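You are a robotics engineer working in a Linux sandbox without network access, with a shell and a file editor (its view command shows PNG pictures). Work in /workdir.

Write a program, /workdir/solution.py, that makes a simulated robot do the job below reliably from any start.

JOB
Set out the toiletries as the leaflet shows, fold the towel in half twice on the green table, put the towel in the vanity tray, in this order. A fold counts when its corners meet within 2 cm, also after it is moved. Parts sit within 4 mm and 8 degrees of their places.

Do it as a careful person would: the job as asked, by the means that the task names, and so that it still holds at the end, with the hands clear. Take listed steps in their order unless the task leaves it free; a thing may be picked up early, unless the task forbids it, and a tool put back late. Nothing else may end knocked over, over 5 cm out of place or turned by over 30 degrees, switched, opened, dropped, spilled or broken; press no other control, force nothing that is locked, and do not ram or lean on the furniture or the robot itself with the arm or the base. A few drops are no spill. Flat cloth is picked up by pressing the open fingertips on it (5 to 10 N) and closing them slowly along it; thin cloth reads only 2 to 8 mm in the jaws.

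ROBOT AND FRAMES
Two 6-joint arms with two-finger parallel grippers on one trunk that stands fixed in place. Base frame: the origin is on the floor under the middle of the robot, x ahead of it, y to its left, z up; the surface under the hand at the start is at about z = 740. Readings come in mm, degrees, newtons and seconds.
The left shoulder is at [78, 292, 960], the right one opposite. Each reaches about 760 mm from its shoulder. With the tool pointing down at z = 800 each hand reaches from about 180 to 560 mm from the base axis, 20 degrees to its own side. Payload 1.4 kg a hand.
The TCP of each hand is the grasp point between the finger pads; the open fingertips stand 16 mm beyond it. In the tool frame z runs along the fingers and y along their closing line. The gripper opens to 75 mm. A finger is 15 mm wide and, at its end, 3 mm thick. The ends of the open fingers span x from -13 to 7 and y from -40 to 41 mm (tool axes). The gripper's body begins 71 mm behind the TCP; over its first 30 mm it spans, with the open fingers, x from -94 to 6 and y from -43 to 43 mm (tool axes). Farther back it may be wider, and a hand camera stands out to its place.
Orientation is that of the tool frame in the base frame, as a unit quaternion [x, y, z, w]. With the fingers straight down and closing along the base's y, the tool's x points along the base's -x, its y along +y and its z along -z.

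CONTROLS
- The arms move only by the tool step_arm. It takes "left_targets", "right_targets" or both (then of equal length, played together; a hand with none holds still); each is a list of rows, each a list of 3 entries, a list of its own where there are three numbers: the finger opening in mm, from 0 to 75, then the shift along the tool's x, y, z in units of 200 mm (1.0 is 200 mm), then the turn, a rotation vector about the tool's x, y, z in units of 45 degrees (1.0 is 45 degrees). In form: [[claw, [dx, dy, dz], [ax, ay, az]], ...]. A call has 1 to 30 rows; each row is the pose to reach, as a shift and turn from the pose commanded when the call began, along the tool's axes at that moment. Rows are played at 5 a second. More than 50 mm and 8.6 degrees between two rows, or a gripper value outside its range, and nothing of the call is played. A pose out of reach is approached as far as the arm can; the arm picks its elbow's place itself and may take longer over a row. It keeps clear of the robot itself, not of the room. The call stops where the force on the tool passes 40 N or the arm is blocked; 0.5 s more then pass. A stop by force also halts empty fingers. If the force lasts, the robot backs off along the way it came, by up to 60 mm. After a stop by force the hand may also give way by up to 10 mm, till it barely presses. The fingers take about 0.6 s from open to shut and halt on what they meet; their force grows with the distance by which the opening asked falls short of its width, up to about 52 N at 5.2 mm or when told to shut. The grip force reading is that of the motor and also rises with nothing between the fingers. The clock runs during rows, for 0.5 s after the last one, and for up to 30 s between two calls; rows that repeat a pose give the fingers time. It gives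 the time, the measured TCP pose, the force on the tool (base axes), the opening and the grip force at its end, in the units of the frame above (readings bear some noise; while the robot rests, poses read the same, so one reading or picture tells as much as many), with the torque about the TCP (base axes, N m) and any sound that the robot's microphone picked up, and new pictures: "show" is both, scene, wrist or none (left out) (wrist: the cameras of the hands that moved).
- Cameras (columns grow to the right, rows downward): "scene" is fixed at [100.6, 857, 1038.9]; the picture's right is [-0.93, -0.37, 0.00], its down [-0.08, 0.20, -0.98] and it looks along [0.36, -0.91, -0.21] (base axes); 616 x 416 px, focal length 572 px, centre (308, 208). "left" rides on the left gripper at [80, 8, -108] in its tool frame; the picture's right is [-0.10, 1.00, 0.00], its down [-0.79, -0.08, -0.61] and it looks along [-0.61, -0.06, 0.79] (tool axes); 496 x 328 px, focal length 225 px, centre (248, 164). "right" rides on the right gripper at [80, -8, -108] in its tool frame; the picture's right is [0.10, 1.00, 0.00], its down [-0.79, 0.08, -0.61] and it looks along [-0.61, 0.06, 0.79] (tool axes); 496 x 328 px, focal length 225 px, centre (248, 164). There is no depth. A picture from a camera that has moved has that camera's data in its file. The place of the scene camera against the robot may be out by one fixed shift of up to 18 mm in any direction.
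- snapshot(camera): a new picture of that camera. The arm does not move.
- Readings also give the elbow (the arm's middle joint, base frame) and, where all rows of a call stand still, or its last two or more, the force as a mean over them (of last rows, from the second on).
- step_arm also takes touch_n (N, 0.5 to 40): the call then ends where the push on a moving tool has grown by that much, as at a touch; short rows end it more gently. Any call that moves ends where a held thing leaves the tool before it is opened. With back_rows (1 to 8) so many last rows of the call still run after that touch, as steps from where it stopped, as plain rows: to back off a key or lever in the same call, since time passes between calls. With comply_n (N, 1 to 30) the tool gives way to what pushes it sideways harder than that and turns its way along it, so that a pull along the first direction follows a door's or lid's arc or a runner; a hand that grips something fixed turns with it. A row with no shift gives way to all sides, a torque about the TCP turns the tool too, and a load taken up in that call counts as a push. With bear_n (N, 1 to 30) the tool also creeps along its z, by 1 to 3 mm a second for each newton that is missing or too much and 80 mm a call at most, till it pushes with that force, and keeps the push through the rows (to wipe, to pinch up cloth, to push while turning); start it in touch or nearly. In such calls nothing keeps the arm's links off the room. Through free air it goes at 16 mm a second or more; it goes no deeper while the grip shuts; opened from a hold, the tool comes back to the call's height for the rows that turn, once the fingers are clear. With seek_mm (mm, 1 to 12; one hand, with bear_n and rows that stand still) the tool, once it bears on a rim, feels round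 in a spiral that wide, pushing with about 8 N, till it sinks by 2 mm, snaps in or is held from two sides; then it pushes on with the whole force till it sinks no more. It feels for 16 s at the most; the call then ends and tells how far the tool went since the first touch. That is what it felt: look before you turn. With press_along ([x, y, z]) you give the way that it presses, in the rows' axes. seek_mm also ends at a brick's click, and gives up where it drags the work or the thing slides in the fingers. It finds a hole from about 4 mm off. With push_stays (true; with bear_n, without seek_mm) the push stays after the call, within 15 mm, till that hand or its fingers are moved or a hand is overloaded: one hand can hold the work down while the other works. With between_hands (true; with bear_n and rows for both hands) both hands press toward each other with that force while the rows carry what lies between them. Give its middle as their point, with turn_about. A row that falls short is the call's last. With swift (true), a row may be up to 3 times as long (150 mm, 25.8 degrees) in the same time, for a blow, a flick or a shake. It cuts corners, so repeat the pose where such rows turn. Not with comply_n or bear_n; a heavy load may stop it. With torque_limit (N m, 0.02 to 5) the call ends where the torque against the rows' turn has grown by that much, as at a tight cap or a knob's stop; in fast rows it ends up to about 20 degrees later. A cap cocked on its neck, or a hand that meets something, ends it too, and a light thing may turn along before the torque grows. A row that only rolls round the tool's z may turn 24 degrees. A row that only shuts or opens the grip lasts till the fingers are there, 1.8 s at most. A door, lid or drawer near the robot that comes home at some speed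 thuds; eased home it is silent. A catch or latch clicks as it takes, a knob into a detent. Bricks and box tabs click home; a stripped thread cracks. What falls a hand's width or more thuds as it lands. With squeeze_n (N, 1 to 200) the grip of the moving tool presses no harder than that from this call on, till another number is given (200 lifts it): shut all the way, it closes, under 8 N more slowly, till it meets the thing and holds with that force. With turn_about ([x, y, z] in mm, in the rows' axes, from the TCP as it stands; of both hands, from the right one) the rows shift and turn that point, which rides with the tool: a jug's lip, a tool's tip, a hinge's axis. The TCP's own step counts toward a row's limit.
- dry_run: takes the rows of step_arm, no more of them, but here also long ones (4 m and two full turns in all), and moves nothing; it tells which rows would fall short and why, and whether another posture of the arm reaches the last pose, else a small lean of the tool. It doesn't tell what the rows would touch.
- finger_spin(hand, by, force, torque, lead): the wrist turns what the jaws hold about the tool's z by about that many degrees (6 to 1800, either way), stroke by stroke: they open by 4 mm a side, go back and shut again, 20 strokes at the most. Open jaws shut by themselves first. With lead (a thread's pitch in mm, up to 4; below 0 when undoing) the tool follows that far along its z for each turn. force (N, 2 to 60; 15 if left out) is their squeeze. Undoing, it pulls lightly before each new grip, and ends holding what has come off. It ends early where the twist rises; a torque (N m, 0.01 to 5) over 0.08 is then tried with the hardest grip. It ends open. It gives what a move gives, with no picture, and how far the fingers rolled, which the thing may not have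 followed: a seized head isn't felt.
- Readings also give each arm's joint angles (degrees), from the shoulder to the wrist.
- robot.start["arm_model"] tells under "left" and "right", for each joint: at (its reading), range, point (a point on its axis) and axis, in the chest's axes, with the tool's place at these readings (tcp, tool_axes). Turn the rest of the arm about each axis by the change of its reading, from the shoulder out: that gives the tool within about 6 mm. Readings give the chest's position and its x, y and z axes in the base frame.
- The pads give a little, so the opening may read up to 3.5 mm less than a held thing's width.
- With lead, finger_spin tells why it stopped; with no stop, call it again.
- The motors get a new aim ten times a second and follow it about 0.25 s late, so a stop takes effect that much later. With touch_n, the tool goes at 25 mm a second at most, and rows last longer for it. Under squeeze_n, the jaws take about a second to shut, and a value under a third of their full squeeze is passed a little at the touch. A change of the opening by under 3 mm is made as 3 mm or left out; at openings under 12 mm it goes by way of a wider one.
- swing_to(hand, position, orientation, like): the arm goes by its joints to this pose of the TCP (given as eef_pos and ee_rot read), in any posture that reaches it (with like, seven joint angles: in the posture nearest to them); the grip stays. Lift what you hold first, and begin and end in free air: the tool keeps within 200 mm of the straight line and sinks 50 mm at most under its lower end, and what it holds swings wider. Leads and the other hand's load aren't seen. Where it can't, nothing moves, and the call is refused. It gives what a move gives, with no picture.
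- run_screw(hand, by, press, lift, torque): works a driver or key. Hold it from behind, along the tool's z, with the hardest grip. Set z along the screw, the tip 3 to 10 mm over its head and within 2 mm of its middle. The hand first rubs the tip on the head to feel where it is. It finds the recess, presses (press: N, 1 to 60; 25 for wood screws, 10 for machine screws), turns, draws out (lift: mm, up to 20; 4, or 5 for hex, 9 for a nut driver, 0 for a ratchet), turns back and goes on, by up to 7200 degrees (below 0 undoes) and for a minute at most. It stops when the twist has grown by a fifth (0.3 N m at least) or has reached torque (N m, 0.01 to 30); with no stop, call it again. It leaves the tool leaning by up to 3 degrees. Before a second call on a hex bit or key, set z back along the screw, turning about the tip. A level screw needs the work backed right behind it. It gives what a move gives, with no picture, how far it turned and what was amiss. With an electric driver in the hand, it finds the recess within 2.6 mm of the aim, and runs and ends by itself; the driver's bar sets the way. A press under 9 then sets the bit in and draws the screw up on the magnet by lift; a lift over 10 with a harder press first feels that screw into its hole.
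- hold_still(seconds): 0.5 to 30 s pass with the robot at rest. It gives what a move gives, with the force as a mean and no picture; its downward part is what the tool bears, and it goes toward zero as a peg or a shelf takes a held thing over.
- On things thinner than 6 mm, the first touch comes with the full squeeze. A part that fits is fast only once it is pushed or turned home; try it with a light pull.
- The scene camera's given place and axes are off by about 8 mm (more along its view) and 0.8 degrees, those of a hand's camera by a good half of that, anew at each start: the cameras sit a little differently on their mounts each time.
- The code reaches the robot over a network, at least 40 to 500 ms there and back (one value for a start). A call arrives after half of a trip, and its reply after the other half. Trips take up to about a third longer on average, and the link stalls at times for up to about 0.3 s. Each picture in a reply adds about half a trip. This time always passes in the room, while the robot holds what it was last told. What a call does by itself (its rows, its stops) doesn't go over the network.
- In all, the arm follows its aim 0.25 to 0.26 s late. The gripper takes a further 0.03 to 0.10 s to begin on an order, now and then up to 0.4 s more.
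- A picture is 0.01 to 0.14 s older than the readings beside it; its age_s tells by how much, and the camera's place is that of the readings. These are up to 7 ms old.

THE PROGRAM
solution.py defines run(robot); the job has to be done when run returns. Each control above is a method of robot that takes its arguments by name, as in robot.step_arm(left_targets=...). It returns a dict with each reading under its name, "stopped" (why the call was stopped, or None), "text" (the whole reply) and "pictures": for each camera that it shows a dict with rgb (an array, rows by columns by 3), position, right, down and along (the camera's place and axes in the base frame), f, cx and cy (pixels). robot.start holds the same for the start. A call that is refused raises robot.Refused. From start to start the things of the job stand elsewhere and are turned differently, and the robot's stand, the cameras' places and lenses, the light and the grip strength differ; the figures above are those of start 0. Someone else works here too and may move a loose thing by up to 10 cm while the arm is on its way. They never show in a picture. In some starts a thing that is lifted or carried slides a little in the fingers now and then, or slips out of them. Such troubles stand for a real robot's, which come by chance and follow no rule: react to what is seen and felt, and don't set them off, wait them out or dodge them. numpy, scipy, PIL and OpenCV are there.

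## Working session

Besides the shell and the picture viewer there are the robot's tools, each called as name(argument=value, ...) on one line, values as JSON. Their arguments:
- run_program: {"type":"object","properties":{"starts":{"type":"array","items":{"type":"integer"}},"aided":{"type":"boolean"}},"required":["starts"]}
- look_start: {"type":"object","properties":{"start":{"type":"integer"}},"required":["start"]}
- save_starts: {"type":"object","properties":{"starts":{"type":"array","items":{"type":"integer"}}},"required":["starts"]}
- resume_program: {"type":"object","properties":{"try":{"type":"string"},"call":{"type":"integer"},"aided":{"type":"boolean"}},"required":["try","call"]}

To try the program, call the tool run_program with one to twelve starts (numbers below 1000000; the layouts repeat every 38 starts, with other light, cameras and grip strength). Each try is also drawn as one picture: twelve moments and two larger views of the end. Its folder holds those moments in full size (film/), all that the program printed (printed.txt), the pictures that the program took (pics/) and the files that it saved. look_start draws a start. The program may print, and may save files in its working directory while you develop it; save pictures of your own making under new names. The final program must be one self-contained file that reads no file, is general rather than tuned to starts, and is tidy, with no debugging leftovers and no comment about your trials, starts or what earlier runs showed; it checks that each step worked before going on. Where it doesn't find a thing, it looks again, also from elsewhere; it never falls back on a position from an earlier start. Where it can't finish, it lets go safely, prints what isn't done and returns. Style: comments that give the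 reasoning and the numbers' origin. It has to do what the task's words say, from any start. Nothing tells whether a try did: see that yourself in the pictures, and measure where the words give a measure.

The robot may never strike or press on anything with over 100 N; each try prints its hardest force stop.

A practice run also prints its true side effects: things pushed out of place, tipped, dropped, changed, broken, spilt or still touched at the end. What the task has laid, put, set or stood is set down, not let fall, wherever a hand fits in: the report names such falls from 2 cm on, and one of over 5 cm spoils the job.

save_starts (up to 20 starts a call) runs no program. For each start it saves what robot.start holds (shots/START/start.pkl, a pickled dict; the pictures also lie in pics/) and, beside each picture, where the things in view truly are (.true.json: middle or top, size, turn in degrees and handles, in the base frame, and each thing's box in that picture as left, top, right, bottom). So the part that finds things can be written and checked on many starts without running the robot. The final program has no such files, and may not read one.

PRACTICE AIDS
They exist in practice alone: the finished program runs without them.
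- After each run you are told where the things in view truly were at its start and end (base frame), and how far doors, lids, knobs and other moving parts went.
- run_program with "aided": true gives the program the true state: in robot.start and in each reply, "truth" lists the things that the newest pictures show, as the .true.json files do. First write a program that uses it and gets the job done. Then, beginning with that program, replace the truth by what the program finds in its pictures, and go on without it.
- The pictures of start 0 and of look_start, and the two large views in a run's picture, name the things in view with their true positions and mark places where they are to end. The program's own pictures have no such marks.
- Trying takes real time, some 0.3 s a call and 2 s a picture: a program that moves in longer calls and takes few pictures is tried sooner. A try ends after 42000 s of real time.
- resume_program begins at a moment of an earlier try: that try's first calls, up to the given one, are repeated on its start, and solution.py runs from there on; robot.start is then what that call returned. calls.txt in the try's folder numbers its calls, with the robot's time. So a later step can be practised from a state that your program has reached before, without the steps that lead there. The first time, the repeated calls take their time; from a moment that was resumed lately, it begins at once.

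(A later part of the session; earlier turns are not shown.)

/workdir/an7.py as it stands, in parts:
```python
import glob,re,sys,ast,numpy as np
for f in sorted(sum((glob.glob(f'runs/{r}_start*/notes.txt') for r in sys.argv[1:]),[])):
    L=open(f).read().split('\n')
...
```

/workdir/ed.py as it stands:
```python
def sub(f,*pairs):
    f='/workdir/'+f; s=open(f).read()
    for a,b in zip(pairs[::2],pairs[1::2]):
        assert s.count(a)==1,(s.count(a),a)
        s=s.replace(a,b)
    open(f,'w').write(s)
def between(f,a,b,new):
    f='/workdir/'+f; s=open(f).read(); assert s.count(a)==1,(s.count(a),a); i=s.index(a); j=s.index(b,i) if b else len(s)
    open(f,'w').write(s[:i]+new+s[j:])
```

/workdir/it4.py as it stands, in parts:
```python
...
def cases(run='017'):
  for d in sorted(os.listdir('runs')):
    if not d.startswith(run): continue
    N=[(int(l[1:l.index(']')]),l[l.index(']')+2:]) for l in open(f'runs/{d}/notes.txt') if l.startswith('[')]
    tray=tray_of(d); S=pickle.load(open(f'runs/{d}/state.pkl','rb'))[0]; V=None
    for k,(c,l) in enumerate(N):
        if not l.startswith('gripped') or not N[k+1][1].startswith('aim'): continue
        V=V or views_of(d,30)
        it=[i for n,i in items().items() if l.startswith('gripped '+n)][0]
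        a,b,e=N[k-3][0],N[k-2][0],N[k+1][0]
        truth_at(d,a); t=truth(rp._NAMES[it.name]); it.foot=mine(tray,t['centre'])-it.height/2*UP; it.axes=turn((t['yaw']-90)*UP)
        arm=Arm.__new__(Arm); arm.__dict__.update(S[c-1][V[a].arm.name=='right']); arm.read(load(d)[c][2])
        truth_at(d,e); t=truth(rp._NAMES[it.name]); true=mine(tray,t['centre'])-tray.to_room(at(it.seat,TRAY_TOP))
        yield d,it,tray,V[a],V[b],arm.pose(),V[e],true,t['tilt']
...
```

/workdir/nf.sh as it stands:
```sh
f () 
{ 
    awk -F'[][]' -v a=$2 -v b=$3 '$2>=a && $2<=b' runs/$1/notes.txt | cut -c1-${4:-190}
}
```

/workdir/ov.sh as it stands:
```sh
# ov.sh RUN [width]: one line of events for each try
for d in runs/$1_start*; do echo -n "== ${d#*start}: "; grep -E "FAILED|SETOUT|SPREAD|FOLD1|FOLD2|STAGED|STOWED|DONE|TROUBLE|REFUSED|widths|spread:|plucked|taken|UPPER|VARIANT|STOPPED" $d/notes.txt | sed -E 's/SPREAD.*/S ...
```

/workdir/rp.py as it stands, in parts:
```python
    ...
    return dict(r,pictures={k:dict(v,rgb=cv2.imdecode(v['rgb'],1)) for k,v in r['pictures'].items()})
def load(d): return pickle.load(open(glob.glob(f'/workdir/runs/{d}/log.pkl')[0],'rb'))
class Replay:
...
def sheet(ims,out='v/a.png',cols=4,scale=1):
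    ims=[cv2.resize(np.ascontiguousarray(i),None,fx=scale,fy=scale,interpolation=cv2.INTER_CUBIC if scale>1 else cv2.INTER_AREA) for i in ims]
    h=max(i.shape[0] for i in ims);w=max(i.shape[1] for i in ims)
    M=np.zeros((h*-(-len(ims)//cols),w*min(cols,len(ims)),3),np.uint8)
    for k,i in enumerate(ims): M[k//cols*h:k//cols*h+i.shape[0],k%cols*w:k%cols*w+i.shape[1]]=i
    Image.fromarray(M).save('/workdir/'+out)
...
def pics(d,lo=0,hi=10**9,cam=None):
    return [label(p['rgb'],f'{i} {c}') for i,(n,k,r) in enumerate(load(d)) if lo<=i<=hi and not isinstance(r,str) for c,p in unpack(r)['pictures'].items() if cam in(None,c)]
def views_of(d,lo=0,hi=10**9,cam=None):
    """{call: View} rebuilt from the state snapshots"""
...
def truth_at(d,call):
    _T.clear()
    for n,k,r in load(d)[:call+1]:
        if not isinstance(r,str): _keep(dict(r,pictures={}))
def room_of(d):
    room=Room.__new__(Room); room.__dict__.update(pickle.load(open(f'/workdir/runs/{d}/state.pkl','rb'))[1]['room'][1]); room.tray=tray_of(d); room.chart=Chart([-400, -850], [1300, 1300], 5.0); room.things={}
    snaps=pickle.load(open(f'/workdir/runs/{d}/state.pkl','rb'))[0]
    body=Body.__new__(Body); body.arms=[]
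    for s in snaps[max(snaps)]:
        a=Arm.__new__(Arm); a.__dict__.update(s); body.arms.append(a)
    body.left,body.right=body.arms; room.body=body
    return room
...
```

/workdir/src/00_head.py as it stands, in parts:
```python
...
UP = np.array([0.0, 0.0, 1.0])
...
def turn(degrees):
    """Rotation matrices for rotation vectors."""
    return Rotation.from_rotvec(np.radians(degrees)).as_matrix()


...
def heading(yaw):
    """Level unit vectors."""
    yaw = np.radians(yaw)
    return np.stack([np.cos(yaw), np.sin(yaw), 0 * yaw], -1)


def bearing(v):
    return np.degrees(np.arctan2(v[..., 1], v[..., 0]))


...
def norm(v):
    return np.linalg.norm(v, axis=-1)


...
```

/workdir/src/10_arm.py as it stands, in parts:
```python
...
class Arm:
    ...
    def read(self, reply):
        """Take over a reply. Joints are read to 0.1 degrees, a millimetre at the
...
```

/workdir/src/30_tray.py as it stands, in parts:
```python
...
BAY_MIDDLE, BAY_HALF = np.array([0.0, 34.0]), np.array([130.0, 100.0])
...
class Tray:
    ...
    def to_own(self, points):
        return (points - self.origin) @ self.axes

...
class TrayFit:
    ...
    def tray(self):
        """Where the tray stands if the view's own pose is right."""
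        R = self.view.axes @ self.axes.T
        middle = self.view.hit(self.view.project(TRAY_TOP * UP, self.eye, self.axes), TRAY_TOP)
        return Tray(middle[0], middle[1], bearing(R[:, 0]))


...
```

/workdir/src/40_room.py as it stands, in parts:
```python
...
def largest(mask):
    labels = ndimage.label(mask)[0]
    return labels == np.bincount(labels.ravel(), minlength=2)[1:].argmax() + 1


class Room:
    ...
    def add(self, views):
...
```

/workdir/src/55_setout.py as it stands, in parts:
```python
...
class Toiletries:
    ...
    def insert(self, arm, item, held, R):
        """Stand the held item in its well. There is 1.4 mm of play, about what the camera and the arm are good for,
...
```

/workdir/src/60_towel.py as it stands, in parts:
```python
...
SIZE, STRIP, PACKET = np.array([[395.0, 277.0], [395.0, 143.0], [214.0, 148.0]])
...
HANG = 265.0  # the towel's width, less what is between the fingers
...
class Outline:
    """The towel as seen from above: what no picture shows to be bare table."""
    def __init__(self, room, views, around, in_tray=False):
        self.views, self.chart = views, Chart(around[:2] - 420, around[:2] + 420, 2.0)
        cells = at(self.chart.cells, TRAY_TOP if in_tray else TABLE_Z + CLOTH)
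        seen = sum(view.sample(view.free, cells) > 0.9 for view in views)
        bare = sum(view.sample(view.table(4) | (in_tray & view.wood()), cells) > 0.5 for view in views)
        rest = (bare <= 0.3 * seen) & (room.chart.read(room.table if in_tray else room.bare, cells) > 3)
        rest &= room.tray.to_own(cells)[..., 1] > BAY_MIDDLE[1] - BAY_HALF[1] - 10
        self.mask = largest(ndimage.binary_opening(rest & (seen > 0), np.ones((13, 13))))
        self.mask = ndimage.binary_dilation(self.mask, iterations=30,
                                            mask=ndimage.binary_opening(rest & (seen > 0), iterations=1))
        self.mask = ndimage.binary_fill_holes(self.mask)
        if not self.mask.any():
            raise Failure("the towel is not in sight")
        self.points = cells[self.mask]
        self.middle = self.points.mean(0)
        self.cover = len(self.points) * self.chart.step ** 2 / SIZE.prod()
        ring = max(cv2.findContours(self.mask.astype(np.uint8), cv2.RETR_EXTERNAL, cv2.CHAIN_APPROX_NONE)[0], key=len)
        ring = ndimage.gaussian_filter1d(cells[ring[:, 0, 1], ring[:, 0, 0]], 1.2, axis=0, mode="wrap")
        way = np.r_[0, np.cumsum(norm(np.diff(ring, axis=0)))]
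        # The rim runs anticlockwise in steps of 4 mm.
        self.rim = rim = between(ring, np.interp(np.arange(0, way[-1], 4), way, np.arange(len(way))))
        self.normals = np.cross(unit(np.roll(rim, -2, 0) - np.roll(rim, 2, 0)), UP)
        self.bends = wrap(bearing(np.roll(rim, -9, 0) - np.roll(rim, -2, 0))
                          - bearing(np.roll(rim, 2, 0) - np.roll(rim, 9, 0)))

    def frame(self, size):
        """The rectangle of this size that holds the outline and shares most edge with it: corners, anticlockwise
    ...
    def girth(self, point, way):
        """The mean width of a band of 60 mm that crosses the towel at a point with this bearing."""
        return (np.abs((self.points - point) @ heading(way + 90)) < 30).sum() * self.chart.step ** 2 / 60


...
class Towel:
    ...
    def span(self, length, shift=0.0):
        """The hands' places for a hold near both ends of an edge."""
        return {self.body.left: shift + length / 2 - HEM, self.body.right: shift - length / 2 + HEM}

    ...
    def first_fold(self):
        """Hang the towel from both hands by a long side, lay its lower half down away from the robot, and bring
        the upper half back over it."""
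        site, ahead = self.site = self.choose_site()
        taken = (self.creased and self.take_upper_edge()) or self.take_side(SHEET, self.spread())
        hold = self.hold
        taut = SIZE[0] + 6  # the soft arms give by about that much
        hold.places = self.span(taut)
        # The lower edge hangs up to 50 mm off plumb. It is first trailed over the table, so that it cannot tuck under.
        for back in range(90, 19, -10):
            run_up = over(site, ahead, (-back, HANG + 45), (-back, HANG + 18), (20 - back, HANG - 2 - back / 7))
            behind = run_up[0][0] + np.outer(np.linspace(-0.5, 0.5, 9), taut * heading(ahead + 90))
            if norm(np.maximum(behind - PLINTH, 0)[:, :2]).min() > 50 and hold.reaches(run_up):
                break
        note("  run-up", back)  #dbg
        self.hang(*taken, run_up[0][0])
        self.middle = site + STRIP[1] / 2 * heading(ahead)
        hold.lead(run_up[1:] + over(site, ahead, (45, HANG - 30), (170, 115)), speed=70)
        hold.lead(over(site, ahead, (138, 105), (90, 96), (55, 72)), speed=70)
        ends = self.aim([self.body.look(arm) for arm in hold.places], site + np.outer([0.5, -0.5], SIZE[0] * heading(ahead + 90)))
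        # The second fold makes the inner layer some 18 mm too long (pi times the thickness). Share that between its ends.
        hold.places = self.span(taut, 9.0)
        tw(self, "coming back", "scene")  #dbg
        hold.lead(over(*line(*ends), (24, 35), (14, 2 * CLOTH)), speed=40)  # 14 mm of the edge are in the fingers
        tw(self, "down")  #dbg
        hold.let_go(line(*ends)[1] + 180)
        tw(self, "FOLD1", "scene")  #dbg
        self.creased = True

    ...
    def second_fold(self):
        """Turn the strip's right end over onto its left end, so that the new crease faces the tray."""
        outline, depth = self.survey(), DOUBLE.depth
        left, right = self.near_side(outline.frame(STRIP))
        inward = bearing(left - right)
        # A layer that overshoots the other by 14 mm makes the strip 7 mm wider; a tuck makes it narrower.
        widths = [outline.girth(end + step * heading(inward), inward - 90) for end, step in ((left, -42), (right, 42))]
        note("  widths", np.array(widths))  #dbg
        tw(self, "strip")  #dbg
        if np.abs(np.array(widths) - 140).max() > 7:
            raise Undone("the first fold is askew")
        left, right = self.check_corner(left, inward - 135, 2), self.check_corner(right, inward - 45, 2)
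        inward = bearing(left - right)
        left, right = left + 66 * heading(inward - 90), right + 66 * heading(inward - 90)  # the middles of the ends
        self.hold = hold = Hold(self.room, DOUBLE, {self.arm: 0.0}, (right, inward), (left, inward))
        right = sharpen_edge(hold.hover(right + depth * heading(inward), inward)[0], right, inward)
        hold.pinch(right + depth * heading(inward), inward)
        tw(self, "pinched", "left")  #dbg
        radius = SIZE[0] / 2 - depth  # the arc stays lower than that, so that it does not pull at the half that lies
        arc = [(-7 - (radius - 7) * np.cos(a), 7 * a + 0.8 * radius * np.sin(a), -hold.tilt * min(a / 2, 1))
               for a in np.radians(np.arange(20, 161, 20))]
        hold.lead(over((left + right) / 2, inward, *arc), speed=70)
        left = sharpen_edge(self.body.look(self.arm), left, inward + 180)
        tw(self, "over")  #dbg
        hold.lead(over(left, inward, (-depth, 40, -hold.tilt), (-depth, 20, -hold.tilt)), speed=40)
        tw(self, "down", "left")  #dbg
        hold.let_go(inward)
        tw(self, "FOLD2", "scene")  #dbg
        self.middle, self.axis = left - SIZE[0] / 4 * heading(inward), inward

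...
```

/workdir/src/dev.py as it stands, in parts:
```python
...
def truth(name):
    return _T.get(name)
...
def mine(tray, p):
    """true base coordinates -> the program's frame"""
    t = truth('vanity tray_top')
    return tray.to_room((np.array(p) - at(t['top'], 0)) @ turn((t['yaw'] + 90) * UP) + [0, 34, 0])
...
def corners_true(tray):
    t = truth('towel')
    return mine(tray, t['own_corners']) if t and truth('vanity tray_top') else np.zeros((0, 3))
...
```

```bash
cd /workdir; bash ov.sh 045 1000
```

```text
== 1: [215] SETOUT [356] SPREAD [379] FAILED 0 edge is not where it should be [397] SPREAD [420] FAILED 0 edge is not where it should be [438] SPREAD [462] FAILED 0 edge is not where it should be [480] SPREAD [492] STOPPED (left hand): the held thing left the tool [512] FOLD1 [5, 7] [526] widths [137.6 140.6] [550] FOLD2 [17] [590] STAGED 18 [618] STOWED 14 [625] DONE 
== 10: [70] STOPPED (right hand): the held thing left the tool [74] TROUBLE (right hand): the held thing left the tool [290] SETOUT [398] SPREAD [413] STOPPED (right hand): the held thing left the tool [415] FAILED 0 (right hand): the held thing left the tool [490] SPREAD [498] FAILED 0 corners are not where they should be [527] SPREAD [555] FOLD1 [7, 12] [569] widths [135.6 141.6] [593] FOLD2 [22] [634] STAGED 20 [661] STOWED 15 [668] DONE 
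== 11: [226] SETOUT [379] SPREAD [407] FOLD1 [3, 11] [420] widths [139. 137.6] [444] FOLD2 [15] [484] STAGED 13 [510] STOWED 12 [517] DONE 
== 12: [246] SETOUT [383] SPREAD [394] FAILED 0 the towel is not in the fingers [420] SPREAD [448] FOLD1 [2, 9] [471] widths [137.5 136.7] [477] FAILED 1 edge is not where it should be [484] widths [136.9 139.1] [490] FAILED 1 edge is not where it should be [505] widths [137.3 140.1] [511] FAILED 1 edge is not where it should be [518] widths [138.6 139.7] [524] FAILED 1 edge is not where it should be [539] widths [137.9 140. ] [545] FAILED 1 edge is not where it should be [552] widths [137.2 139.5] [558] FAILED 1 edge is not where it should be [565] widths [137.4 139.7] [571] FAILED 1 edge is not where it should be [578] widths [138.1 140.1] [584] FAILED 1 edge is not where it should be [591] widths [137.9 140.4] [597] FAILED 1 edge is not where it should be [604] widths [137.7 138.7] [610] FAILED 1 edge is not where it should be [617] widths [138.1 140.4] [623] FAILED 1 edge is not where it should be [630] widths [138.3 139.2] [636] FAILED 1 edge is not where it should be [643] widths [137.4
== 19: [271] SETOUT [429] SPREAD [458] FOLD1 [14, 19] [471] widths [145.4 145.3] [474] FAILED 1 corners do not meet [486] UPPER [521] FOLD1 [6, 15] [534] widths [141.3 142.5] [558] FOLD2 [9] [594] STAGED 8 [620] STOWED 8 [627] DONE 
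== 21: [233] SETOUT [353] SPREAD [381] FOLD1 [10, 12] [395] widths [138.1 137.7] [419] FOLD2 [14] [430] FAILED 2 the second fold is askew [450] plucked [658] plucked [846] plucked [1054] FAILED 0 the towel could not be spread out [1280] SPREAD [1308] FOLD1 [12, 15] [1322] widths [137.5 136.5] [1346] FOLD2 [18] [1387] STAGED 18 [1413] STOWED 14 [1420] DONE 
== 3: [220] SETOUT [339] SPREAD [367] FOLD1 [6, 16] [380] widths [141.5 139.3] [404] FOLD2 [13] [445] STAGED 13 [471] STOWED 11 [478] DONE 
== 34: [329] TROUBLE the soap is not where it was put [339] SETOUT [447] SPREAD [476] FOLD1 [2, 17] [489] widths [141.2 141.3] [513] FOLD2 [7] [551] STAGED 6 [577] STOWED 6 [584] DONE 
== 37: [220] SETOUT [426] taken [482] SPREAD [496] STOPPED (right hand): the held thing left the tool [498] FAILED 0 (right hand): the held thing left the tool [589] taken [643] SPREAD [672] FOLD1 [6, 13] [685] widths [138.4 144.4] [709] FOLD2 [14] [748] STAGED 14 [771] STOWED 8 [778] DONE 
== 7: [224] SETOUT [297] SPREAD [325] FOLD1 [4, 10] [338] widths [134.9 139.3] [362] FOLD2 [17] [403] STAGED 16 [429] STOWED 14 [436] DONE 
== 8: [218] SETOUT [344] SPREAD [373] FOLD1 [4, 9] [386] widths [138.5 140.6] [410] FOLD2 [13] [449] STAGED 13 [476] STOWED 14 [483] DONE 
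== 9: [191] TROUBLE the soap is not between the fingers [216] STOPPED (right hand): the held thing left the tool [220] TROUBLE (right hand): the held thing left the tool [354] TROUBLE the soap does not go into its well [408] SETOUT [664] taken [669] STOPPED (right hand): the held thing left the tool [671] spread: (right hand): the held thing left the tool [805] SPREAD [833] FOLD1 [5, 10] [846] widths [137.3 139.6] [852] FAILED 1 edge is not where it should be [862] widths [137.9 140.3] [868] FAILED 1 edge is not where it should be [878] widths [138.3 138.7] [884] FAILED 1 edge is not where it should be [894] widths [135.9 138.7] [900] FAILED 1 edge is not where it should be [910] widths [135.4 140.7] [916] FAILED 1 edge is not where it should be [926] widths [137. 138.6] [932] FAILED 1 edge is not where it should be [942] widths [134.9 139.8] [948] FAILED 1 edge is not where it should be [958] widths [137.7 140.3] [964] FAILED 1 edge is not where it should be [974] widths [137.9 139.7] [980]
```

```bash
cd /workdir && source nf.sh; f 045_start12 440 491; echo; f 045_start9 833 853; echo; f 045_start1 356 380; f 045_start1 418 421;  echo; f 045_start21 419 431; grep -h "^\[[0-9]*\] site" runs/045_start{1,9,12}/notes.txt | sort -u -k2 | head; python3 -c "
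from rp import *
ims=pics('045_start12',474,477,'left')+pics('045_start9',850,852,'left')+pics('045_start1',376,379)+pics('045_start10',496,498)
sheet(ims,cols=3,scale=0.9)"
```

```text
[443]   corner left [330.  468.6 742.8] -60.00 [0.88 1.  ]
[443]   corner right [242.7  77.  742.8] 33.80 [0.88 1.  ]
[444] coming back [[-25,202,3],[-43,-194,3],[57,-194,86],[57,187,90]] tips [[55,176,72],[56,-176,78]] D []
[445]   led left [ 0.56 -2.72 -1.28] [0 0 0] gap 2.50
[445]   led right [2.62 2.81 2.29] [ 0 25  0] gap 1.80
[445] down [[-26,202,3],[-44,-193,3],[-29,-176,26],[-14,203,29]] tips [[-18,192,10],[-32,-158,18]] D [12, 22]
[448] FOLD1 [[-29,201,3],[-45,-193,3],[-42,-184,14],[-29,203,13]]   D [2, 9]
[470] tray [np.int64(93), np.int64(93), np.int64(106), np.int64(104)] [1.79 2.06 1.29 1.57]
[471] shot 3 cover 0.51 [[332. 460. 743.] [248.  75. 743.] [252.  83. 754.] [332. 462. 753.]] 0.52
[471]   widths [137.5 136.7]
[471] strip [[-29,201,3],[-45,-193,3],[-42,-184,14],[-29,203,13]]   D [2, 9]
[474]   corner left [327.  469.  742.8] -58.50 [0.86 1.  ]
[474]   inset 2 [ 1.46 -0.35  0.  ] True
[477]   no match [0.1 1. ]
[477] FAILED 1 the towel's edge is not where it should be
[484] shot 2 cover 0.52 [[332. 460. 743.] [248.  75. 743.] [252.  83. 754.] [332. 462. 753.]] 0.52
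[484]   widths [136.9 139.1]
[484] strip [[-29,201,3],[-45,-193,3],[-42,-184,14],[-29,203,13]]   D [2, 9]
[487]   corner left [327.2 468.9 742.8] -58.50 [0.86 1.  ]
[487]   inset 2 [ 1.46 -0.35  0.  ] True
[490]   no match [0.08 0.82]
[490] FAILED 1 the towel's edge is not where it should be

[833] FOLD1 [[-20,203,4],[-19,-193,3],[-19,-183,9],[-20,208,15]]   D [5, 10]
[846] shot 3 cover 0.52 [[327. 467. 744.] [226.  84. 743.] [228.  94. 749.] [329. 472. 755.]] 0.53
[846]   widths [137.3 139.6]
[846] strip [[-20,203,4],[-19,-193,3],[-19,-183,9],[-20,208,15]]   D [5, 10]
[849]   corner left [326.8 477.1 742.8] -61.20 [0.76 1.  ]
[849]   inset 2 [ 6.28 -1.68  0.  ] True
[852]   no match [0.16 1.  ]
[852] FAILED 1 the towel's edge is not where it should be

[356] shot 3 cover 0.96 [[578. 488. 745.] [688. 140. 743.] [420. 119. 743.] [378. 507. 743.]] 0.94
[356] misses [[ 7.7 60. ] [ 2.6 11.5]] plain [305.1 392.8] 1 tired 0
[356] stroke [12.2  0.6  0.3  0.   0.  -0.  80. ] lack 52.91
[356] SPREAD [[379.4 510.3 745.5] [410.4 116.5 745.5]]
[364]   corner left [375.6 511.5 742.8] -36.70 [0.86 1.  ]
[364]   corner right [417.9 123.4 742.8] 50.70 [0.9 1. ]
[364] hover [[176,213,5],[286,-135,3],[18,-156,3],[-24,232,3]]   D []
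[367]   pinch left [-10.11  -5.46  -1.43] gap 2.40 [-4.  -0.6  6.9] pitch 0 felt -1.77
[367]   pinch right [-7.73  0.92  5.53] gap 2.40 [-5.2 -3.9  6. ] pitch 40 felt 7.47
[369] pinched [[175,215,5],[285,-135,3],[27,-141,12],[-14,223,11]] tips [[-13,210,2],[26,-127,9]] D []
[369]   run-up 90
[370]   led left [-2.95 -4.43 -1.34] [0 0 0] gap 2.40
[370]   led right [0.93 4.77 4.62] [ 0 40  8] gap 2.40
[371]   led left [-1.09 -4.75 -0.34] [0 0 8] gap 2.40
[371]   led right [-0.41  3.16  0.31] [ 0 40  0] gap 1.80
[373] hanging [[-97,203,54],[-114,-192,44],[-93,-184,317],[-92,186,319]] tips [[-91,173,312],[-90,-175,319]] D [18, 22]
[374]   led left [-1.65 -3.37 -0.37] [0 0 8] gap 2.40
[374]   led right [-2.49  4.03  0.7 ] [ 0 40 16] gap 1.80
[375]   led left [ 1.46 -3.87 -1.69] [0 0 0] gap 2.40
[375]   led right [ 1.45  4.37 -0.8 ] [ 0 40  0] gap 1.50
[379]   corner left [367.3 480.8 742.8] -48.60 [0.86 1.  ]
[379]   no match [0.45 1.  ]
[379] FAILED 0 the towel's edge is not where it should be
[420]   corner left [370.6 481.5 742.8] -47.60 [0.86 1.  ]
[420]   no match [0.45 1.  ]
[420] FAILED 0 the towel's edge is not where it should be

[419] FOLD2 [[-31,200,3],[-10,5,18],[-7,11,11],[4,8,5]]   D [14]
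[430] shot 3 cover 0.24 [[356. 419. 743.] [346. 424. 761.] [349. 430. 754.] [360. 427. 748.]] 0.28
[430] packet [-167.4  513.   740. ] 96.00 [193.5 145.2   0. ]
[430] FAILED 2 the second fold is askew
[430] site [386.1 218.6 740. ] 0 [-195.  400.  740.] 28.93 28.93
[408] site [294.4 266.1 740. ] -15 [-125.  490.  740.] 0.00 0.00
[246] site [325.1 257.2 740. ] -10 [-155.  530.  740.] 0.04 0.04
[215] site [401.8 274.6 740. ] 0 [-205.  400.  740.] 57.20 57.20
```

View /workdir/v/a.png

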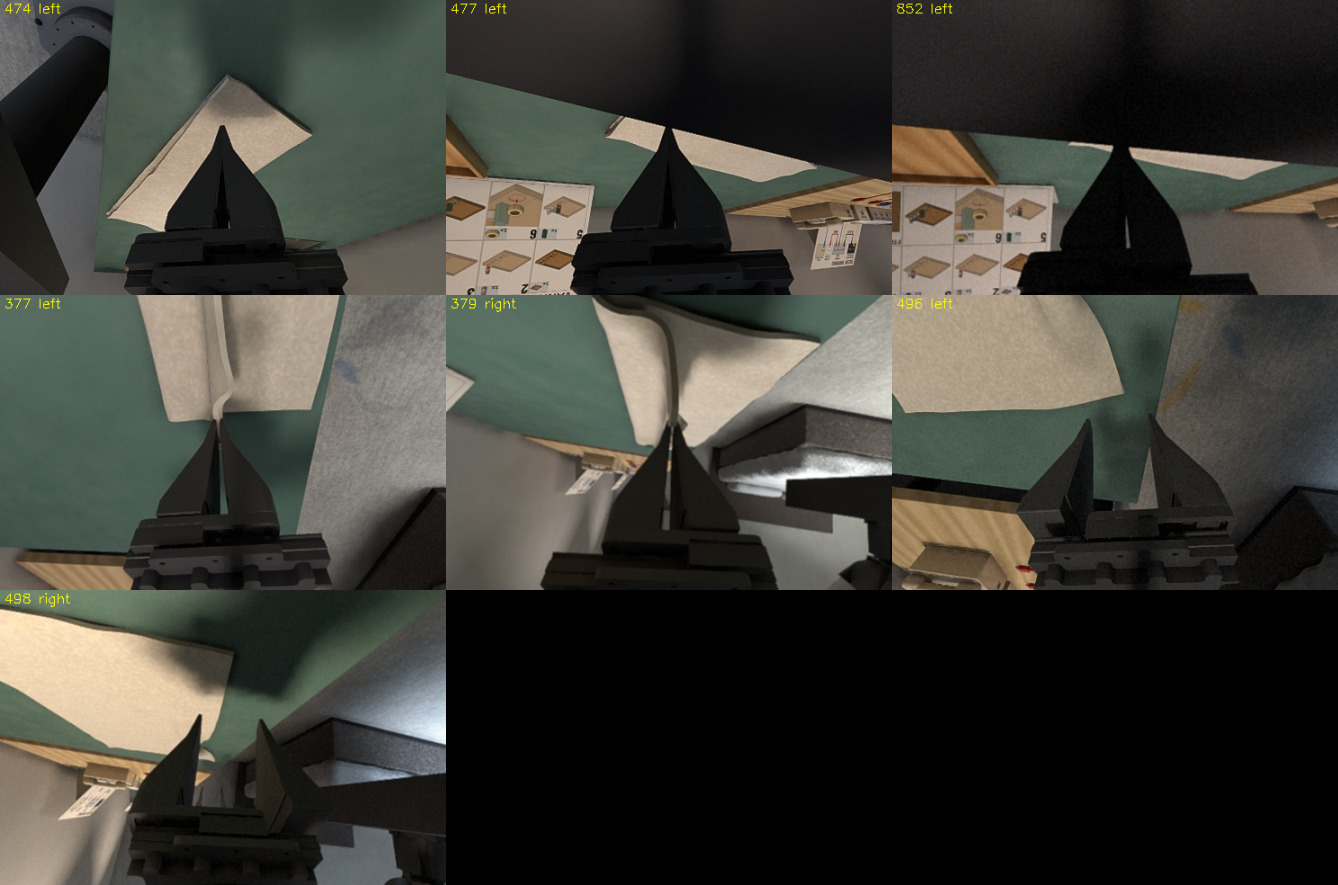

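```bash
cd /workdir && for d in runs/045_start*; do grep -E "run-up|hanging|coming back" $d/notes.txt | sed -E 's/(hanging|coming back) \[\[([^]]*)\],\[([^]]*)\].*/\1 \2 | \3/; s/^\[[0-9]+\]//' | tr '\n' ' ' | sed 's/run-up/\n run-up/g' | grep coming | sed "s/^/${d#*start}/"; done; python3 -c "
from rp import *
ims=[cv2.imread('runs/045_start21/shot0430.png')[...,::-1]]+pics('045_start21',420,430,'left')
sheet(ims,cols=2,scale=1)"
```

```text
1 run-up 90  hanging -104,201,50 | -94,-196,45  coming back -30,196,3 | -33,-198,5 
10 run-up 90  hanging -97,202,54 | -86,-191,37  coming back -15,204,3 | -34,-190,3 
11 run-up 90  hanging -138,182,60 | -74,-191,56  coming back -11,190,8 | 3,-203,3 
12 run-up 70  hanging -84,204,56 | -79,-192,44  coming back -25,202,3 | -43,-194,3 
19 run-up 20  hanging -45,198,47 | 5,-189,60  coming back -21,195,3 | 32,-185,3    
19 run-up 20  hanging -41,196,54 | 6,-190,64  coming back -8,191,3 | 19,-205,3 
21 run-up 90  hanging -132,194,51 | -89,-186,42  coming back -24,205,6 | -24,-190,3  hanging 119,112,5 | 294,125,272  hanging 253,-40,6 | 270,98,59  hanging 267,175,49 | 282,136,209    
21 run-up 90  hanging -94,196,319 | -93,-191,316  coming back 59,196,82 | 56,-194,73 
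3 run-up 90  hanging -112,203,48 | -83,-190,46  coming back -32,201,3 | -31,-194,3 
34 run-up 20  hanging -23,192,51 | -15,-196,44  coming back -3,200,3 | -17,-193,5 
37 run-up 90  hanging -93,200,52 | -95,-192,45  coming back -24,199,3 | -22,-197,7 
7 run-up 90  hanging -122,197,50 | -76,-190,37  coming back -22,202,6 | -26,-193,3 
8 run-up 60  hanging -63,198,49 | -11,-192,50  coming back -32,184,3 | -13,-210,3 
9 run-up 30  hanging -74,195,51 | -32,-187,37  coming back -17,202,7 | -17,-194,3 
```

View /workdir/v/a.png

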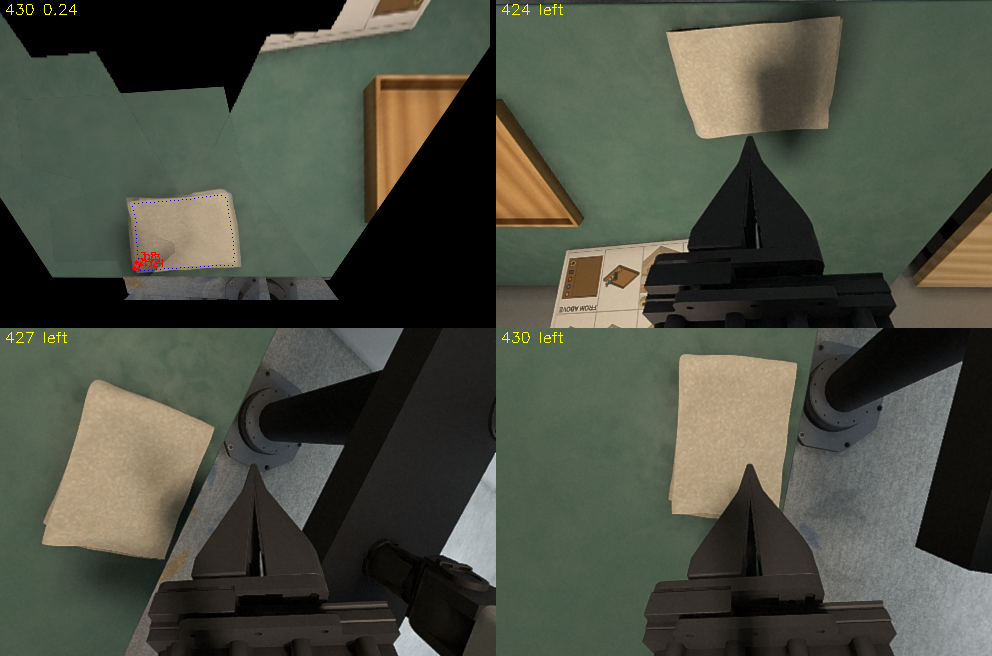

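```bash
cd /workdir && cat > an8.py <<'EOF'
"""layer offsets (across, along) against the bottom layer at FOLD1, FOLD2, STAGED, STOWED; layers 2,3,4 from below"""
import sys,re,glob,numpy as np
np.set_printoptions(linewidth=200,suppress=True,precision=1)
rows=[]
for run in sys.argv[1:]:
  for d in sorted(glob.glob(f'runs/{run}_start*')):
    last={}
    for l in open(d+'/notes.txt'):
        m=re.match(r'\[\d+\] (FOLD1|FOLD2|STAGED|STOWED) .*?(\[\[.*\]\])',l)
        if m:
            if m[1]=='FOLD1': last={}
            last[m[1]]=np.array(eval(m[2]),float)
        if m and m[1]=='STOWED' and len(last)==4:
            P=last['FOLD1']; L=sorted(np.flatnonzero(P[:,1]>0),key=lambda i:P[i,2]); 
            # partner along the long side
            mate={0:1,1:0,2:3,3:2}; order=[L[0],L[1],mate[L[1]],mate[L[0]]]
            f1=np.r_[(P[order[1]]-P[order[0]])[:2],(P[order[2]]-P[order[3]])[:2]]
            Q=last['FOLD2'].copy(); Q[0]=0; Q=(Q[order]-Q[order[0]])[:,:2]
            S=np.r_[[[0,0,0]],last['STOWED']]; S=(S[order]-S[order[0]]); S=np.c_[-S[:,1],S[:,0]]
            D=lambda X:np.linalg.norm(X[:,None]-X,axis=-1).max()
            if D(Q)<50:
                rows.append(np.r_[f1,Q[1:].ravel(),D(Q),S[1:].ravel(),D(S)]); print(d[5:].ljust(12),f1.astype(int),Q[1:].ravel().astype(int),int(D(Q)),S[1:].ravel().astype(int),int(D(S)))
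R=np.array(rows); print(R.mean(0)); print(R.std(0))
EOF
python3 an8.py 043 045
```

```text
043_start0   [ 5 11 -2 12] [ 4 10  3 22  1 18] 22 [ 2  9  2 20 -1 14] 20
043_start2   [ 4  8 -4 10] [ 3  6 -5 13  1  5] 13 [ 4  6 -2 10  0  2] 10
043_start21  [ 1  7 -3 11] [ 0  5  0 13 -9 -1] 16 [ 2  2  3  9 -5 -2] 13
043_start26  [ 1 11  4  9] [ 2  8 12 20  2  6] 23 [ 2  3 12 10  3  0] 15
043_start34  [ 2  8 -3  9] [ 3  6 -5  6  0 -3] 10 [ 4  6  1  6  1 -5] 11
043_start36  [ 3  9  0 10] [ 3  8 -1 15 -6  2] 15 [ 2  5  0  7 -4 -5] 12
043_start4   [2 6 0 9] [ 1  5  4 14 -1  3] 14 [ 1  6  5 12  1  3] 13
043_start5   [ 1  7  2 12] [ 1  6  1 16 -7  4] 16 [ 0  0  0  6 -9 -7] 15
043_start6   [ 1  6 -4 12] [-1  5 -1 12 -6  0] 13 [ 0  0  0  7 -4 -5] 12
045_start1   [ 0  5 -2  7] [ 0  2  3 17  0  3] 17 [ 1 -2  5  8  1 -6] 14
045_start10  [ 2  7 -7 10] [-1  8 -5 21  1 15] 21 [ 0  7 -8 14 -3 10] 16
045_start11  [ 0  3  1 11] [-1  3  0 13 -5 -1] 14 [-1  1 -1  6 -5 -6] 12
045_start19  [-1  6 -4 14] [-2  5 -5  7  3  1] 10 [-1  5 -2  8  4  2] 8
045_start21  [ 6 10 -4 14] [ 7  9 -4 18  2  5] 18 [ 5  3 -8 10 -6 -3] 14
045_start3   [ 4  5 -4 16] [ 4  5 -9  7 -2  2] 13 [ 5  7 -7  8 -5  2] 12
045_start34  [ 0  2  3 17] [-1  1  2  7  5  0] 7 [ 1  0  5  4  2 -2] 6
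045_start37  [ 1  6 -6 11] [-1  5 -5 13  0  4] 13 [ 0  4 -5  7 -2  0] 8
045_start7   [2 4 4 9] [ 2  2  7 12 -2 -2] 16 [ 2 -1  7  6 -1 -6] 14
045_start8   [2 3 0 9] [ 3  1  3 13  0  0] 13 [ 3 -1  5  6  1 -8] 14
[ 1.9  6.5 -1.5 11.2  1.4  5.3 -0.3 13.6 -1.2  3.2 15.4  1.7  3.2  0.6  8.6 -1.7 -1.2 13. ]
[1.8 2.5 3.2 2.5 2.3 2.6 4.9 4.6 3.7 5.2 4.  1.8 3.2 5.2 3.6 3.4 5.6 3. ]
```

```bash
cd /workdir && source nf.sh; f 045_start10 569 593 | grep -v -E "shot|inset"; echo; f 045_start11 432 444;  python3 -c "
from rp import *
ims=pics('045_start10',578,593,'left')+pics('045_start11',429,444,'left')
sheet([i[:230,100:400] for i in ims],cols=4,scale=1)"
```

```text
[569]   widths [135.6 141.6]
[569] strip [[-16,204,3],[-35,-190,3],[-42,-180,10],[-14,211,20]]   D [7, 12]
[572]   corner left [343.3 448.6 742.8] -50.70 [0.77 1.  ]
[575]   corner left [323.   49.2 742.8] 39.30 [0.78 1.  ]
[583]   pinch left [-1.75  0.05  1.77] gap 4.50 [ 2.8 -2.7  6.9] pitch 0 felt 0.52
[584] pinched [[-16,197,3],[-23,-198,3],[-36,-184,31],[-14,203,19]] tips [[28,-164,9]] D [6, 19]
[586]   led left [ 1.17 -1.05 -0.68] [0 0 0] gap 4.30
[588] over [[-16,197,3],[19,108,62],[-20,167,97],[-14,204,19]] tips [[45,154,74]] D [30, 7, 71, 37]
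[589]   led left [ 0.66 -0.78 -0.46] [0 0 0] gap 4.30
[590] down [[-16,197,3],[26,-66,24],[0,-4,54],[2,7,16]] tips [[46,174,28]] D [77]
[593] FOLD2 [[-16,197,3],[1,15,19],[-5,21,13],[-1,8,6]]   D [22]

[434]   pinch left [-3.51  0.22  0.17] gap 6.50 [ 2.6 -3.4  4.9] pitch 0 felt 0.12
[435] pinched [[-14,189,5],[8,-202,18],[11,-193,27],[-14,192,16]] tips [[66,-171,7]] D [3, 9]
[437]   led left [-0.12 -0.45 -0.23] [0 0 0] gap 4.30
[439] over [[-14,189,5],[-1,-44,79],[1,-35,82],[0,3,11]] tips [[48,144,72]] D [47]
[440]   led left [ 0.11 -1.25  0.38] [0 0 0] gap 4.30
[441] down [[-14,189,5],[1,-8,38],[4,-2,41],[1,3,12]] tips [[48,169,28]] D [11]
[444] FOLD2 [[-14,189,3],[-5,-1,18],[0,13,13],[-1,3,6]]   D [15]
```

View /workdir/v/a.png

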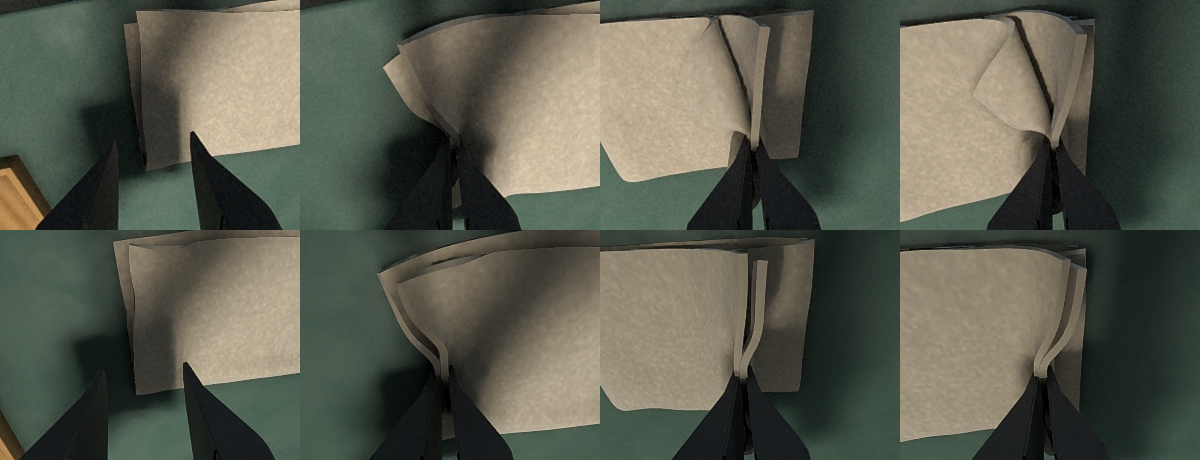

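```bash
cd /workdir && cat > /tmp/e.py <<'EOF'
import sys; sys.path.insert(0,'/workdir')
from ed import *
T='src/60_towel.py'
sub(T,"(45, HANG - 30), (170, 115))","(68, HANG - 30), (170, 115))",
"some 18 mm too long (pi times the thickness)","some 21 mm too long (pi times the layers' spacing)","self.span(taut, 9.0)","self.span(taut, 11.0)",
"(-depth, 40, -hold.tilt), (-depth, 20, -hold.tilt)","(-depth - 3, 40, -hold.tilt), (-depth - 3, 20, -hold.tilt)",
'''        self.middle = self.points.mean(0)
''','''        self.middle = self.points.mean(0)
        # The pictures disagree by some millimetres. That shrinks the outline, but not their mean vote.
        self.votes = (1 - bare / np.maximum(seen, 1)) * ndimage.binary_dilation(self.mask, iterations=8, mask=ground & (seen > 0))
''',
'''        rest = (bare <= 0.3 * seen) & (room.chart.read(room.table if in_tray else room.bare, cells) > 3)
        rest &= room.tray.to_own(cells)[..., 1] > BAY_MIDDLE[1] - BAY_HALF[1] - 10
        self.mask = largest(ndimage.binary_opening(rest & (seen > 0), np.ones((13, 13))))
        self.mask = ndimage.binary_dilation(self.mask, iterations=30,
                                            mask=ndimage.binary_opening(rest & (seen > 0), iterations=1))
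''','''        ground = room.chart.read(room.table if in_tray else room.bare, cells) > 3
        ground &= (room.tray.to_own(cells)[..., 1] > BAY_MIDDLE[1] - BAY_HALF[1] - 10) & (seen > 0)
        rest = ground & (bare <= 0.3 * seen)
        self.mask = largest(ndimage.binary_opening(rest, np.ones((13, 13))))
        self.mask = ndimage.binary_dilation(self.mask, iterations=30, mask=ndimage.binary_opening(rest, iterations=1))
''',"mask=ground & (seen > 0))","mask=ground)",
"return (np.abs((self.points - point) @ heading(way + 90)) < 30).sum() * self.chart.step ** 2 / 60",
"return self.votes[np.abs((self.chart.cells - point[:2]) @ heading(way + 90)[:2]) < 30].sum() * self.chart.step ** 2 / 60")
EOF
python3 /tmp/e.py; cat > an9.py <<'EOF'
from rp import *
import re,multiprocessing as mp
def one(d):
    N=open(f'runs/{d}/notes.txt').read().split('\n'); room=room_of(d); V=views_of(d,cam='left'); out=[]
    for i,l in enumerate(N):
        m=re.match(r'\[(\d+)\] +(widths|packet)',l)
        if not m or ' shot ' not in N[i-1] or ' tray ' in N[i-2]: continue
        c=int(m[1]); n=int(N[i-1].split()[2]); vs=[V[k] for k in sorted(V) if k<=c][-n:]
        truth_at(d,c); C=corners_true(room.tray); mid=mine(room.tray,truth('towel')['centre'])
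        o=Outline(room,vs,mid,m[2]=='packet')
        if m[2]=='widths':
            S=o.frame(STRIP).reshape(2,2,3); left,right=S[norm(S.mean(1)-C.mean(0)).argmin()]; inward=bearing(left-right)
            w=[o.girth(e+s*heading(inward),inward-90) for e,s in((left,-42),(right,42))]
            P=C@turn((inward-90)*UP); P-=P.mean(0); r=[]
            for side in(1,-1):
                q=P[P[:,1]*side>0]; q=q[np.argsort(q[:,2])]; r+=list((q[-1]-q[0])[:2]) if len(q) else [0,0]
            out.append('W %s %d old %s new %s len %.0f true %s'%(d,c,l.split('widths')[1],np.round(w),o.girth(o.middle,inward),np.round(r)))
        elif room.tray.to_own(mid)[1]>380:
            F=o.frame(PACKET); a=bearing(F[1]-F[0])
            out.append('P %s %d old %s new %.0f %.0f D %d'%(d,c,l[l.rindex('['):],o.girth(o.middle,a),o.girth(o.middle,a+90),norm((C[:,None]-C)[...,:2]).max()))
    return out
ds=[d[5:] for r in sys.argv[1:] for d in sorted(glob.glob(f'runs/{r}_start*'))]
for l in sorted(sum(mp.Pool(6).map(one,ds),[])): print(l)
EOF
python3 an9.py 043 045 | sed 's/_start/_/; s/  */ /g; s/\. / /g; s/\.\]/]/g'
```

```text
Still running in the background as job /tmp/bash_jobs.1000/34b0039bc895 (pid 5454).
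```

```bash
nproc; free -g; ps aux --sort=-%cpu | head -9 | cut -c1-150
```

```text
2
               total        used        free      shared  buff/cache   available
Mem:               3           3           0           0           0           0
Swap:              0           0           0
USER       PID %CPU %MEM    VSZ   RSS TTY      STAT START   TIME COMMAND
root        51  3.2  0.0      0     0 ?        S    Jan03   7:56 [kswapd0]
```

```bash
kill -- -$(cat /tmp/bash_jobs.1000/34b0039bc895/pid); cd /workdir && python3 - <<'EOF'
from ed import *
sub('an9.py',"V=views_of(d,cam='left'); out=[]","ks=[i for i,e in enumerate(load(d)) if e[0]=='snapshot' and e[1]['camera']=='left']; out=[]",
"vs=[V[k] for k in sorted(V) if k<=c][-n:]","vs=list(views_of(d,[k for k in ks if k<=c][-n],c,'left').values())",
"mp.Pool(6).map(one,ds)","map(one,ds)","        if not m or","        if not m or len(out)>4 or")
sub('rp.py',"def load(d):","import functools\n@functools.lru_cache(1)\ndef load(d):")
EOF
time python3 an9.py 043 045 | sed 's/_start/_/; s/  */ /g; s/\. / /g; s/\.\]/]/g'
```

```text
P 043_0 638 old [204 139.2 0 ] new 201 139 D 22
P 043_2 491 old [204 141.6 0 ] new 206 137 D 13
P 043_21 2765 old [199.9 139.7 0 ] new 204 140 D 16
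P 043_26 506 old [206 149.8 0 ] new 209 142 D 23
P 043_3 387 old [210.3 143.2 0 ] new 203 143 D 115
P 043_34 2270 old [204.8 139.9 0 ] new 207 142 D 10
P 043_36 406 old [205.8 142 0 ] new 205 140 D 15
P 043_4 455 old [204 144.7 0 ] new 206 143 D 14
P 043_5 444 old [204.3 145 0 ] new 207 142 D 16
P 043_6 459 old [205.5 143.8 0 ] new 206 140 D 13
P 045_1 561 old [206.2 142.8 0 ] new 205 146 D 17
P 045_10 604 old [205 146.9 0 ] new 205 141 D 21
P 045_11 455 old [200 142 0] new 203 137 D 14
P 045_19 569 old [207 145.5 0 ] new 206 141 D 9
P 045_21 1358 old [197.1 138.9 0 ] new 203 143 D 18
P 045_21 430 old [193.5 145.2 0 ] new 201 144 D 14
P 045_3 416 old [205.6 140.6 0 ] new 206 146 D 13
P 045_34 525 old [199.9 146.5 0 ] new 204 143 D 7
P 045_37 720 old [205.1 142 0 ] new 207 141 D 13
P 045_7 373 old [204 141.4 0 ] new 205 142 D 16
P 045_8 421 old [206.2 141.4 0 ] new 204 147 D 13
W 043_0 604 old [139.1 138.7] new [142 141] len 407 true [ 4 11 -2 12]
W 043_1 1204 old [142 142] new [143 144] len 409 true [-1 5 -3 14]
W 043_19 385 old [125.2 124.7] new [127 127] len 416 true [-13 8 -27 4]
W 043_19 667 old [134.2 132.4] new [135 136] len 412 true [ -3 10 -20 13]
W 043_2 457 old [136.1 138 ] new [141 142] len 407 true [ 4 8 -4 10]
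W 043_21 2730 old [134.8 137.4] new [138 142] len 406 true [ 2 7 -2 11]
W 043_26 472 old [139.9 143.8] new [141 145] len 410 true [ 1 10 3 10]
W 043_3 353 old [140.1 130.4] new [142 132] len 407 true [ -0 2 -56 5]
W 043_34 1628 old [133.5 124.1] new [138 126] len 412 true [ 15 7 -33 2]
W 043_34 2236 old [141.3 144.9] new [144 146] len 416 true [ 2 8 -3 10]
W 043_34 409 old [141.1 144.2] new [144 146] len 416 true [ 1 8 -3 15]
W 043_34 986 old [133.4 132.5] new [136 134] len 417 true [ 1 14 -8 17]
W 043_36 375 old [139.2 138 ] new [142 141] len 410 true [ 3 9 -0 10]
W 043_4 421 old [141.9 139.9] new [143 143] len 412 true [2 6 0 9]
W 043_5 410 old [138.5 139.9] new [141 145] len 409 true [ 1 7 2 12]
W 043_6 425 old [140.4 140.9] new [141 141] len 407 true [ 1 6 -4 12]
W 045_1 526 old [137.6 140.6] new [147 143] len 410 true [ 0 5 -2 7]
W 045_10 569 old [135.6 141.6] new [140 144] len 411 true [ 1 7 -8 9]
W 045_11 420 old [139 137.6] new [143 142] len 402 true [ 0 3 1 11]
W 045_12 484 old [136.9 139.1] new [139 141] len 406 true [-0 2 2 9]
W 045_12 518 old [138.6 139.7] new [139 141] len 407 true [-0 2 2 9]
W 045_12 552 old [137.2 139.5] new [139 141] len 407 true [-0 2 2 9]
W 045_12 565 old [137.4 139.7] new [139 141] len 407 true [-0 2 2 9]
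W 045_12 578 old [138.1 140.1] new [139 141] len 406 true [-0 2 2 9]
W 045_19 471 old [145.4 145.3] new [147 147] len 412 true [13 5 11 16]
W 045_19 534 old [141.3 142.5] new [142 145] len 412 true [-1 6 -3 15]
W 045_21 1322 old [137.5 136.5] new [142 141] len 408 true [ 6 10 -4 14]
W 045_21 395 old [138.1 137.7] new [142 142] len 408 true [ 4 9 -1 12]
W 045_3 380 old [141.5 139.3] new [147 142] len 412 true [ 4 5 -4 16]
W 045_34 489 old [141.2 141.3] new [143 142] len 412 true [-0 2 2 17]
W 045_37 685 old [138.4 144.4] new [140 146] len 412 true [ 1 6 -6 11]
W 045_7 338 old [134.9 139.3] new [140 144] len 408 true [2 4 4 9]
W 045_8 386 old [138.5 140.6] new [141 142] len 409 true [2 3 0 9]
W 045_9 846 old [137.3 139.6] new [140 142] len 411 true [ 1 5 -1 10]
W 045_9 862 old [137.9 140.3] new [140 142] len 413 true [ 1 5 -1 10]
W 045_9 878 old [138.3 138.7] new [140 141] len 413 true [ 1 5 -1 10]
W 045_9 894 old [135.9 138.7] new [141 141] len 413 true [ 1 5 -1 10]
W 045_9 910 old [135.4 140.7] new [141 142] len 413 true [ 1 5 -1 10]
real	0m22.568s
user	0m21.680s
sys	0m0.895s
```

```bash
cd /workdir && cat > an10.py <<'EOF'
"""measured insets (across, along) against truth"""
import sys,re,glob,numpy as np
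for run in sys.argv[1:]:
  for d in sorted(glob.glob(f'runs/{run}_start*')):
    N=open(d+'/notes.txt').read().split('\n'); out=[]; seen=set()
    for i,l in enumerate(N):
        m=re.match(r'\[\d+\] site \[.*?\] (-?\d+)',l)
        if m: a=np.radians(int(m[1])); R=np.array([[np.cos(a),-np.sin(a)],[np.sin(a),np.cos(a)]])
        m=re.match(r'\[(\d+)\] (FOLD1|FOLD2) .*?(\[\[.*\]\])',l)
        if m: P=np.array(eval(m[3]),float); fold=m[1]
        m=re.match(r'\[(\d+)\] +inset (\d) \[(.*)\]',l)
        if m:
            v=np.array(m[3].split(),float)[:2]@R; left=float(N[i-1].split(']')[2].split()[0])<np.degrees(a)
            if (fold,left) in seen: continue
            seen.add((fold,left))
            if m[2]=='4': q=P.copy(); q[0]=0
            else: q=P[(P[:,1]>0)==left]
            q=q[np.argsort(q[:,2])]; t=q[-1,:2]-[q[:,0].min(),q[:,1].max() if left else q[:,1].min()]
            if np.linalg.norm(v-t)>6 or np.linalg.norm(v)>17: out.append('%s:%s%s %s~%s'%(m[1],m[2],'RL'[int(left)],v.round().astype(int).tolist(),t.astype(int).tolist()))
    if out: print(d[5:],len(seen),' | '.join(out).replace(', ',','))
EOF
python3 an10.py 043 044 045
```

```text
044_start0 9 344:2L [13,1]~[6,0] | 999:2R [4,7]~[0,12] | 1047:2R [8,8]~[3,20] | 1180:4L [4,-16]~[8,-8]
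044_start10 13 360:2R [0,7]~[0,13] | 730:2R [3,6]~[0,12]
044_start11 2 458:2R [6,11]~[0,11]
044_start19 9 756:2R [1,4]~[0,10]
044_start21 2 364:2L [6,0]~[0,0]
044_start3 2 349:2L [34,1]~[3,0] | 352:2R [16,13]~[0,14]
044_start34 4 542:2L [7,0]~[1,0] | 545:2R [17,20]~[10,14] | 593:2R [19,25]~[0,19]
044_start35 4 451:2R [10,12]~[0,11]
044_start8 10 407:2L [11,0]~[0,0] | 1056:2R [22,15]~[0,9]
044_start9 11 458:2L [8,0]~[2,0] | 461:2R [8,6]~[0,12] | 953:2R [5,6]~[0,11] | 1045:2R [6,5]~[0,11]
045_start10 3 607:4L [0,-2]~[6,-6]
045_start11 3 423:2L [6,0]~[0,0] | 426:2R [13,13]~[1,11]
045_start19 5 474:2L [22,2]~[12,0] | 492:2R [15,20]~[9,16]
045_start21 5 398:2L [10,0]~[4,0] | 1361:4L [0,-18]~[6,-13]
045_start3 3 383:2L [10,0]~[4,0]
045_start34 3 492:2L [6,-2]~[0,0] | 495:2R [1,20]~[3,17]
045_start7 3 344:2R [10,7]~[4,9]
045_start8 3 392:2R [7,5]~[0,9]
045_start9 1 849:2L [7,0]~[0,0]
```

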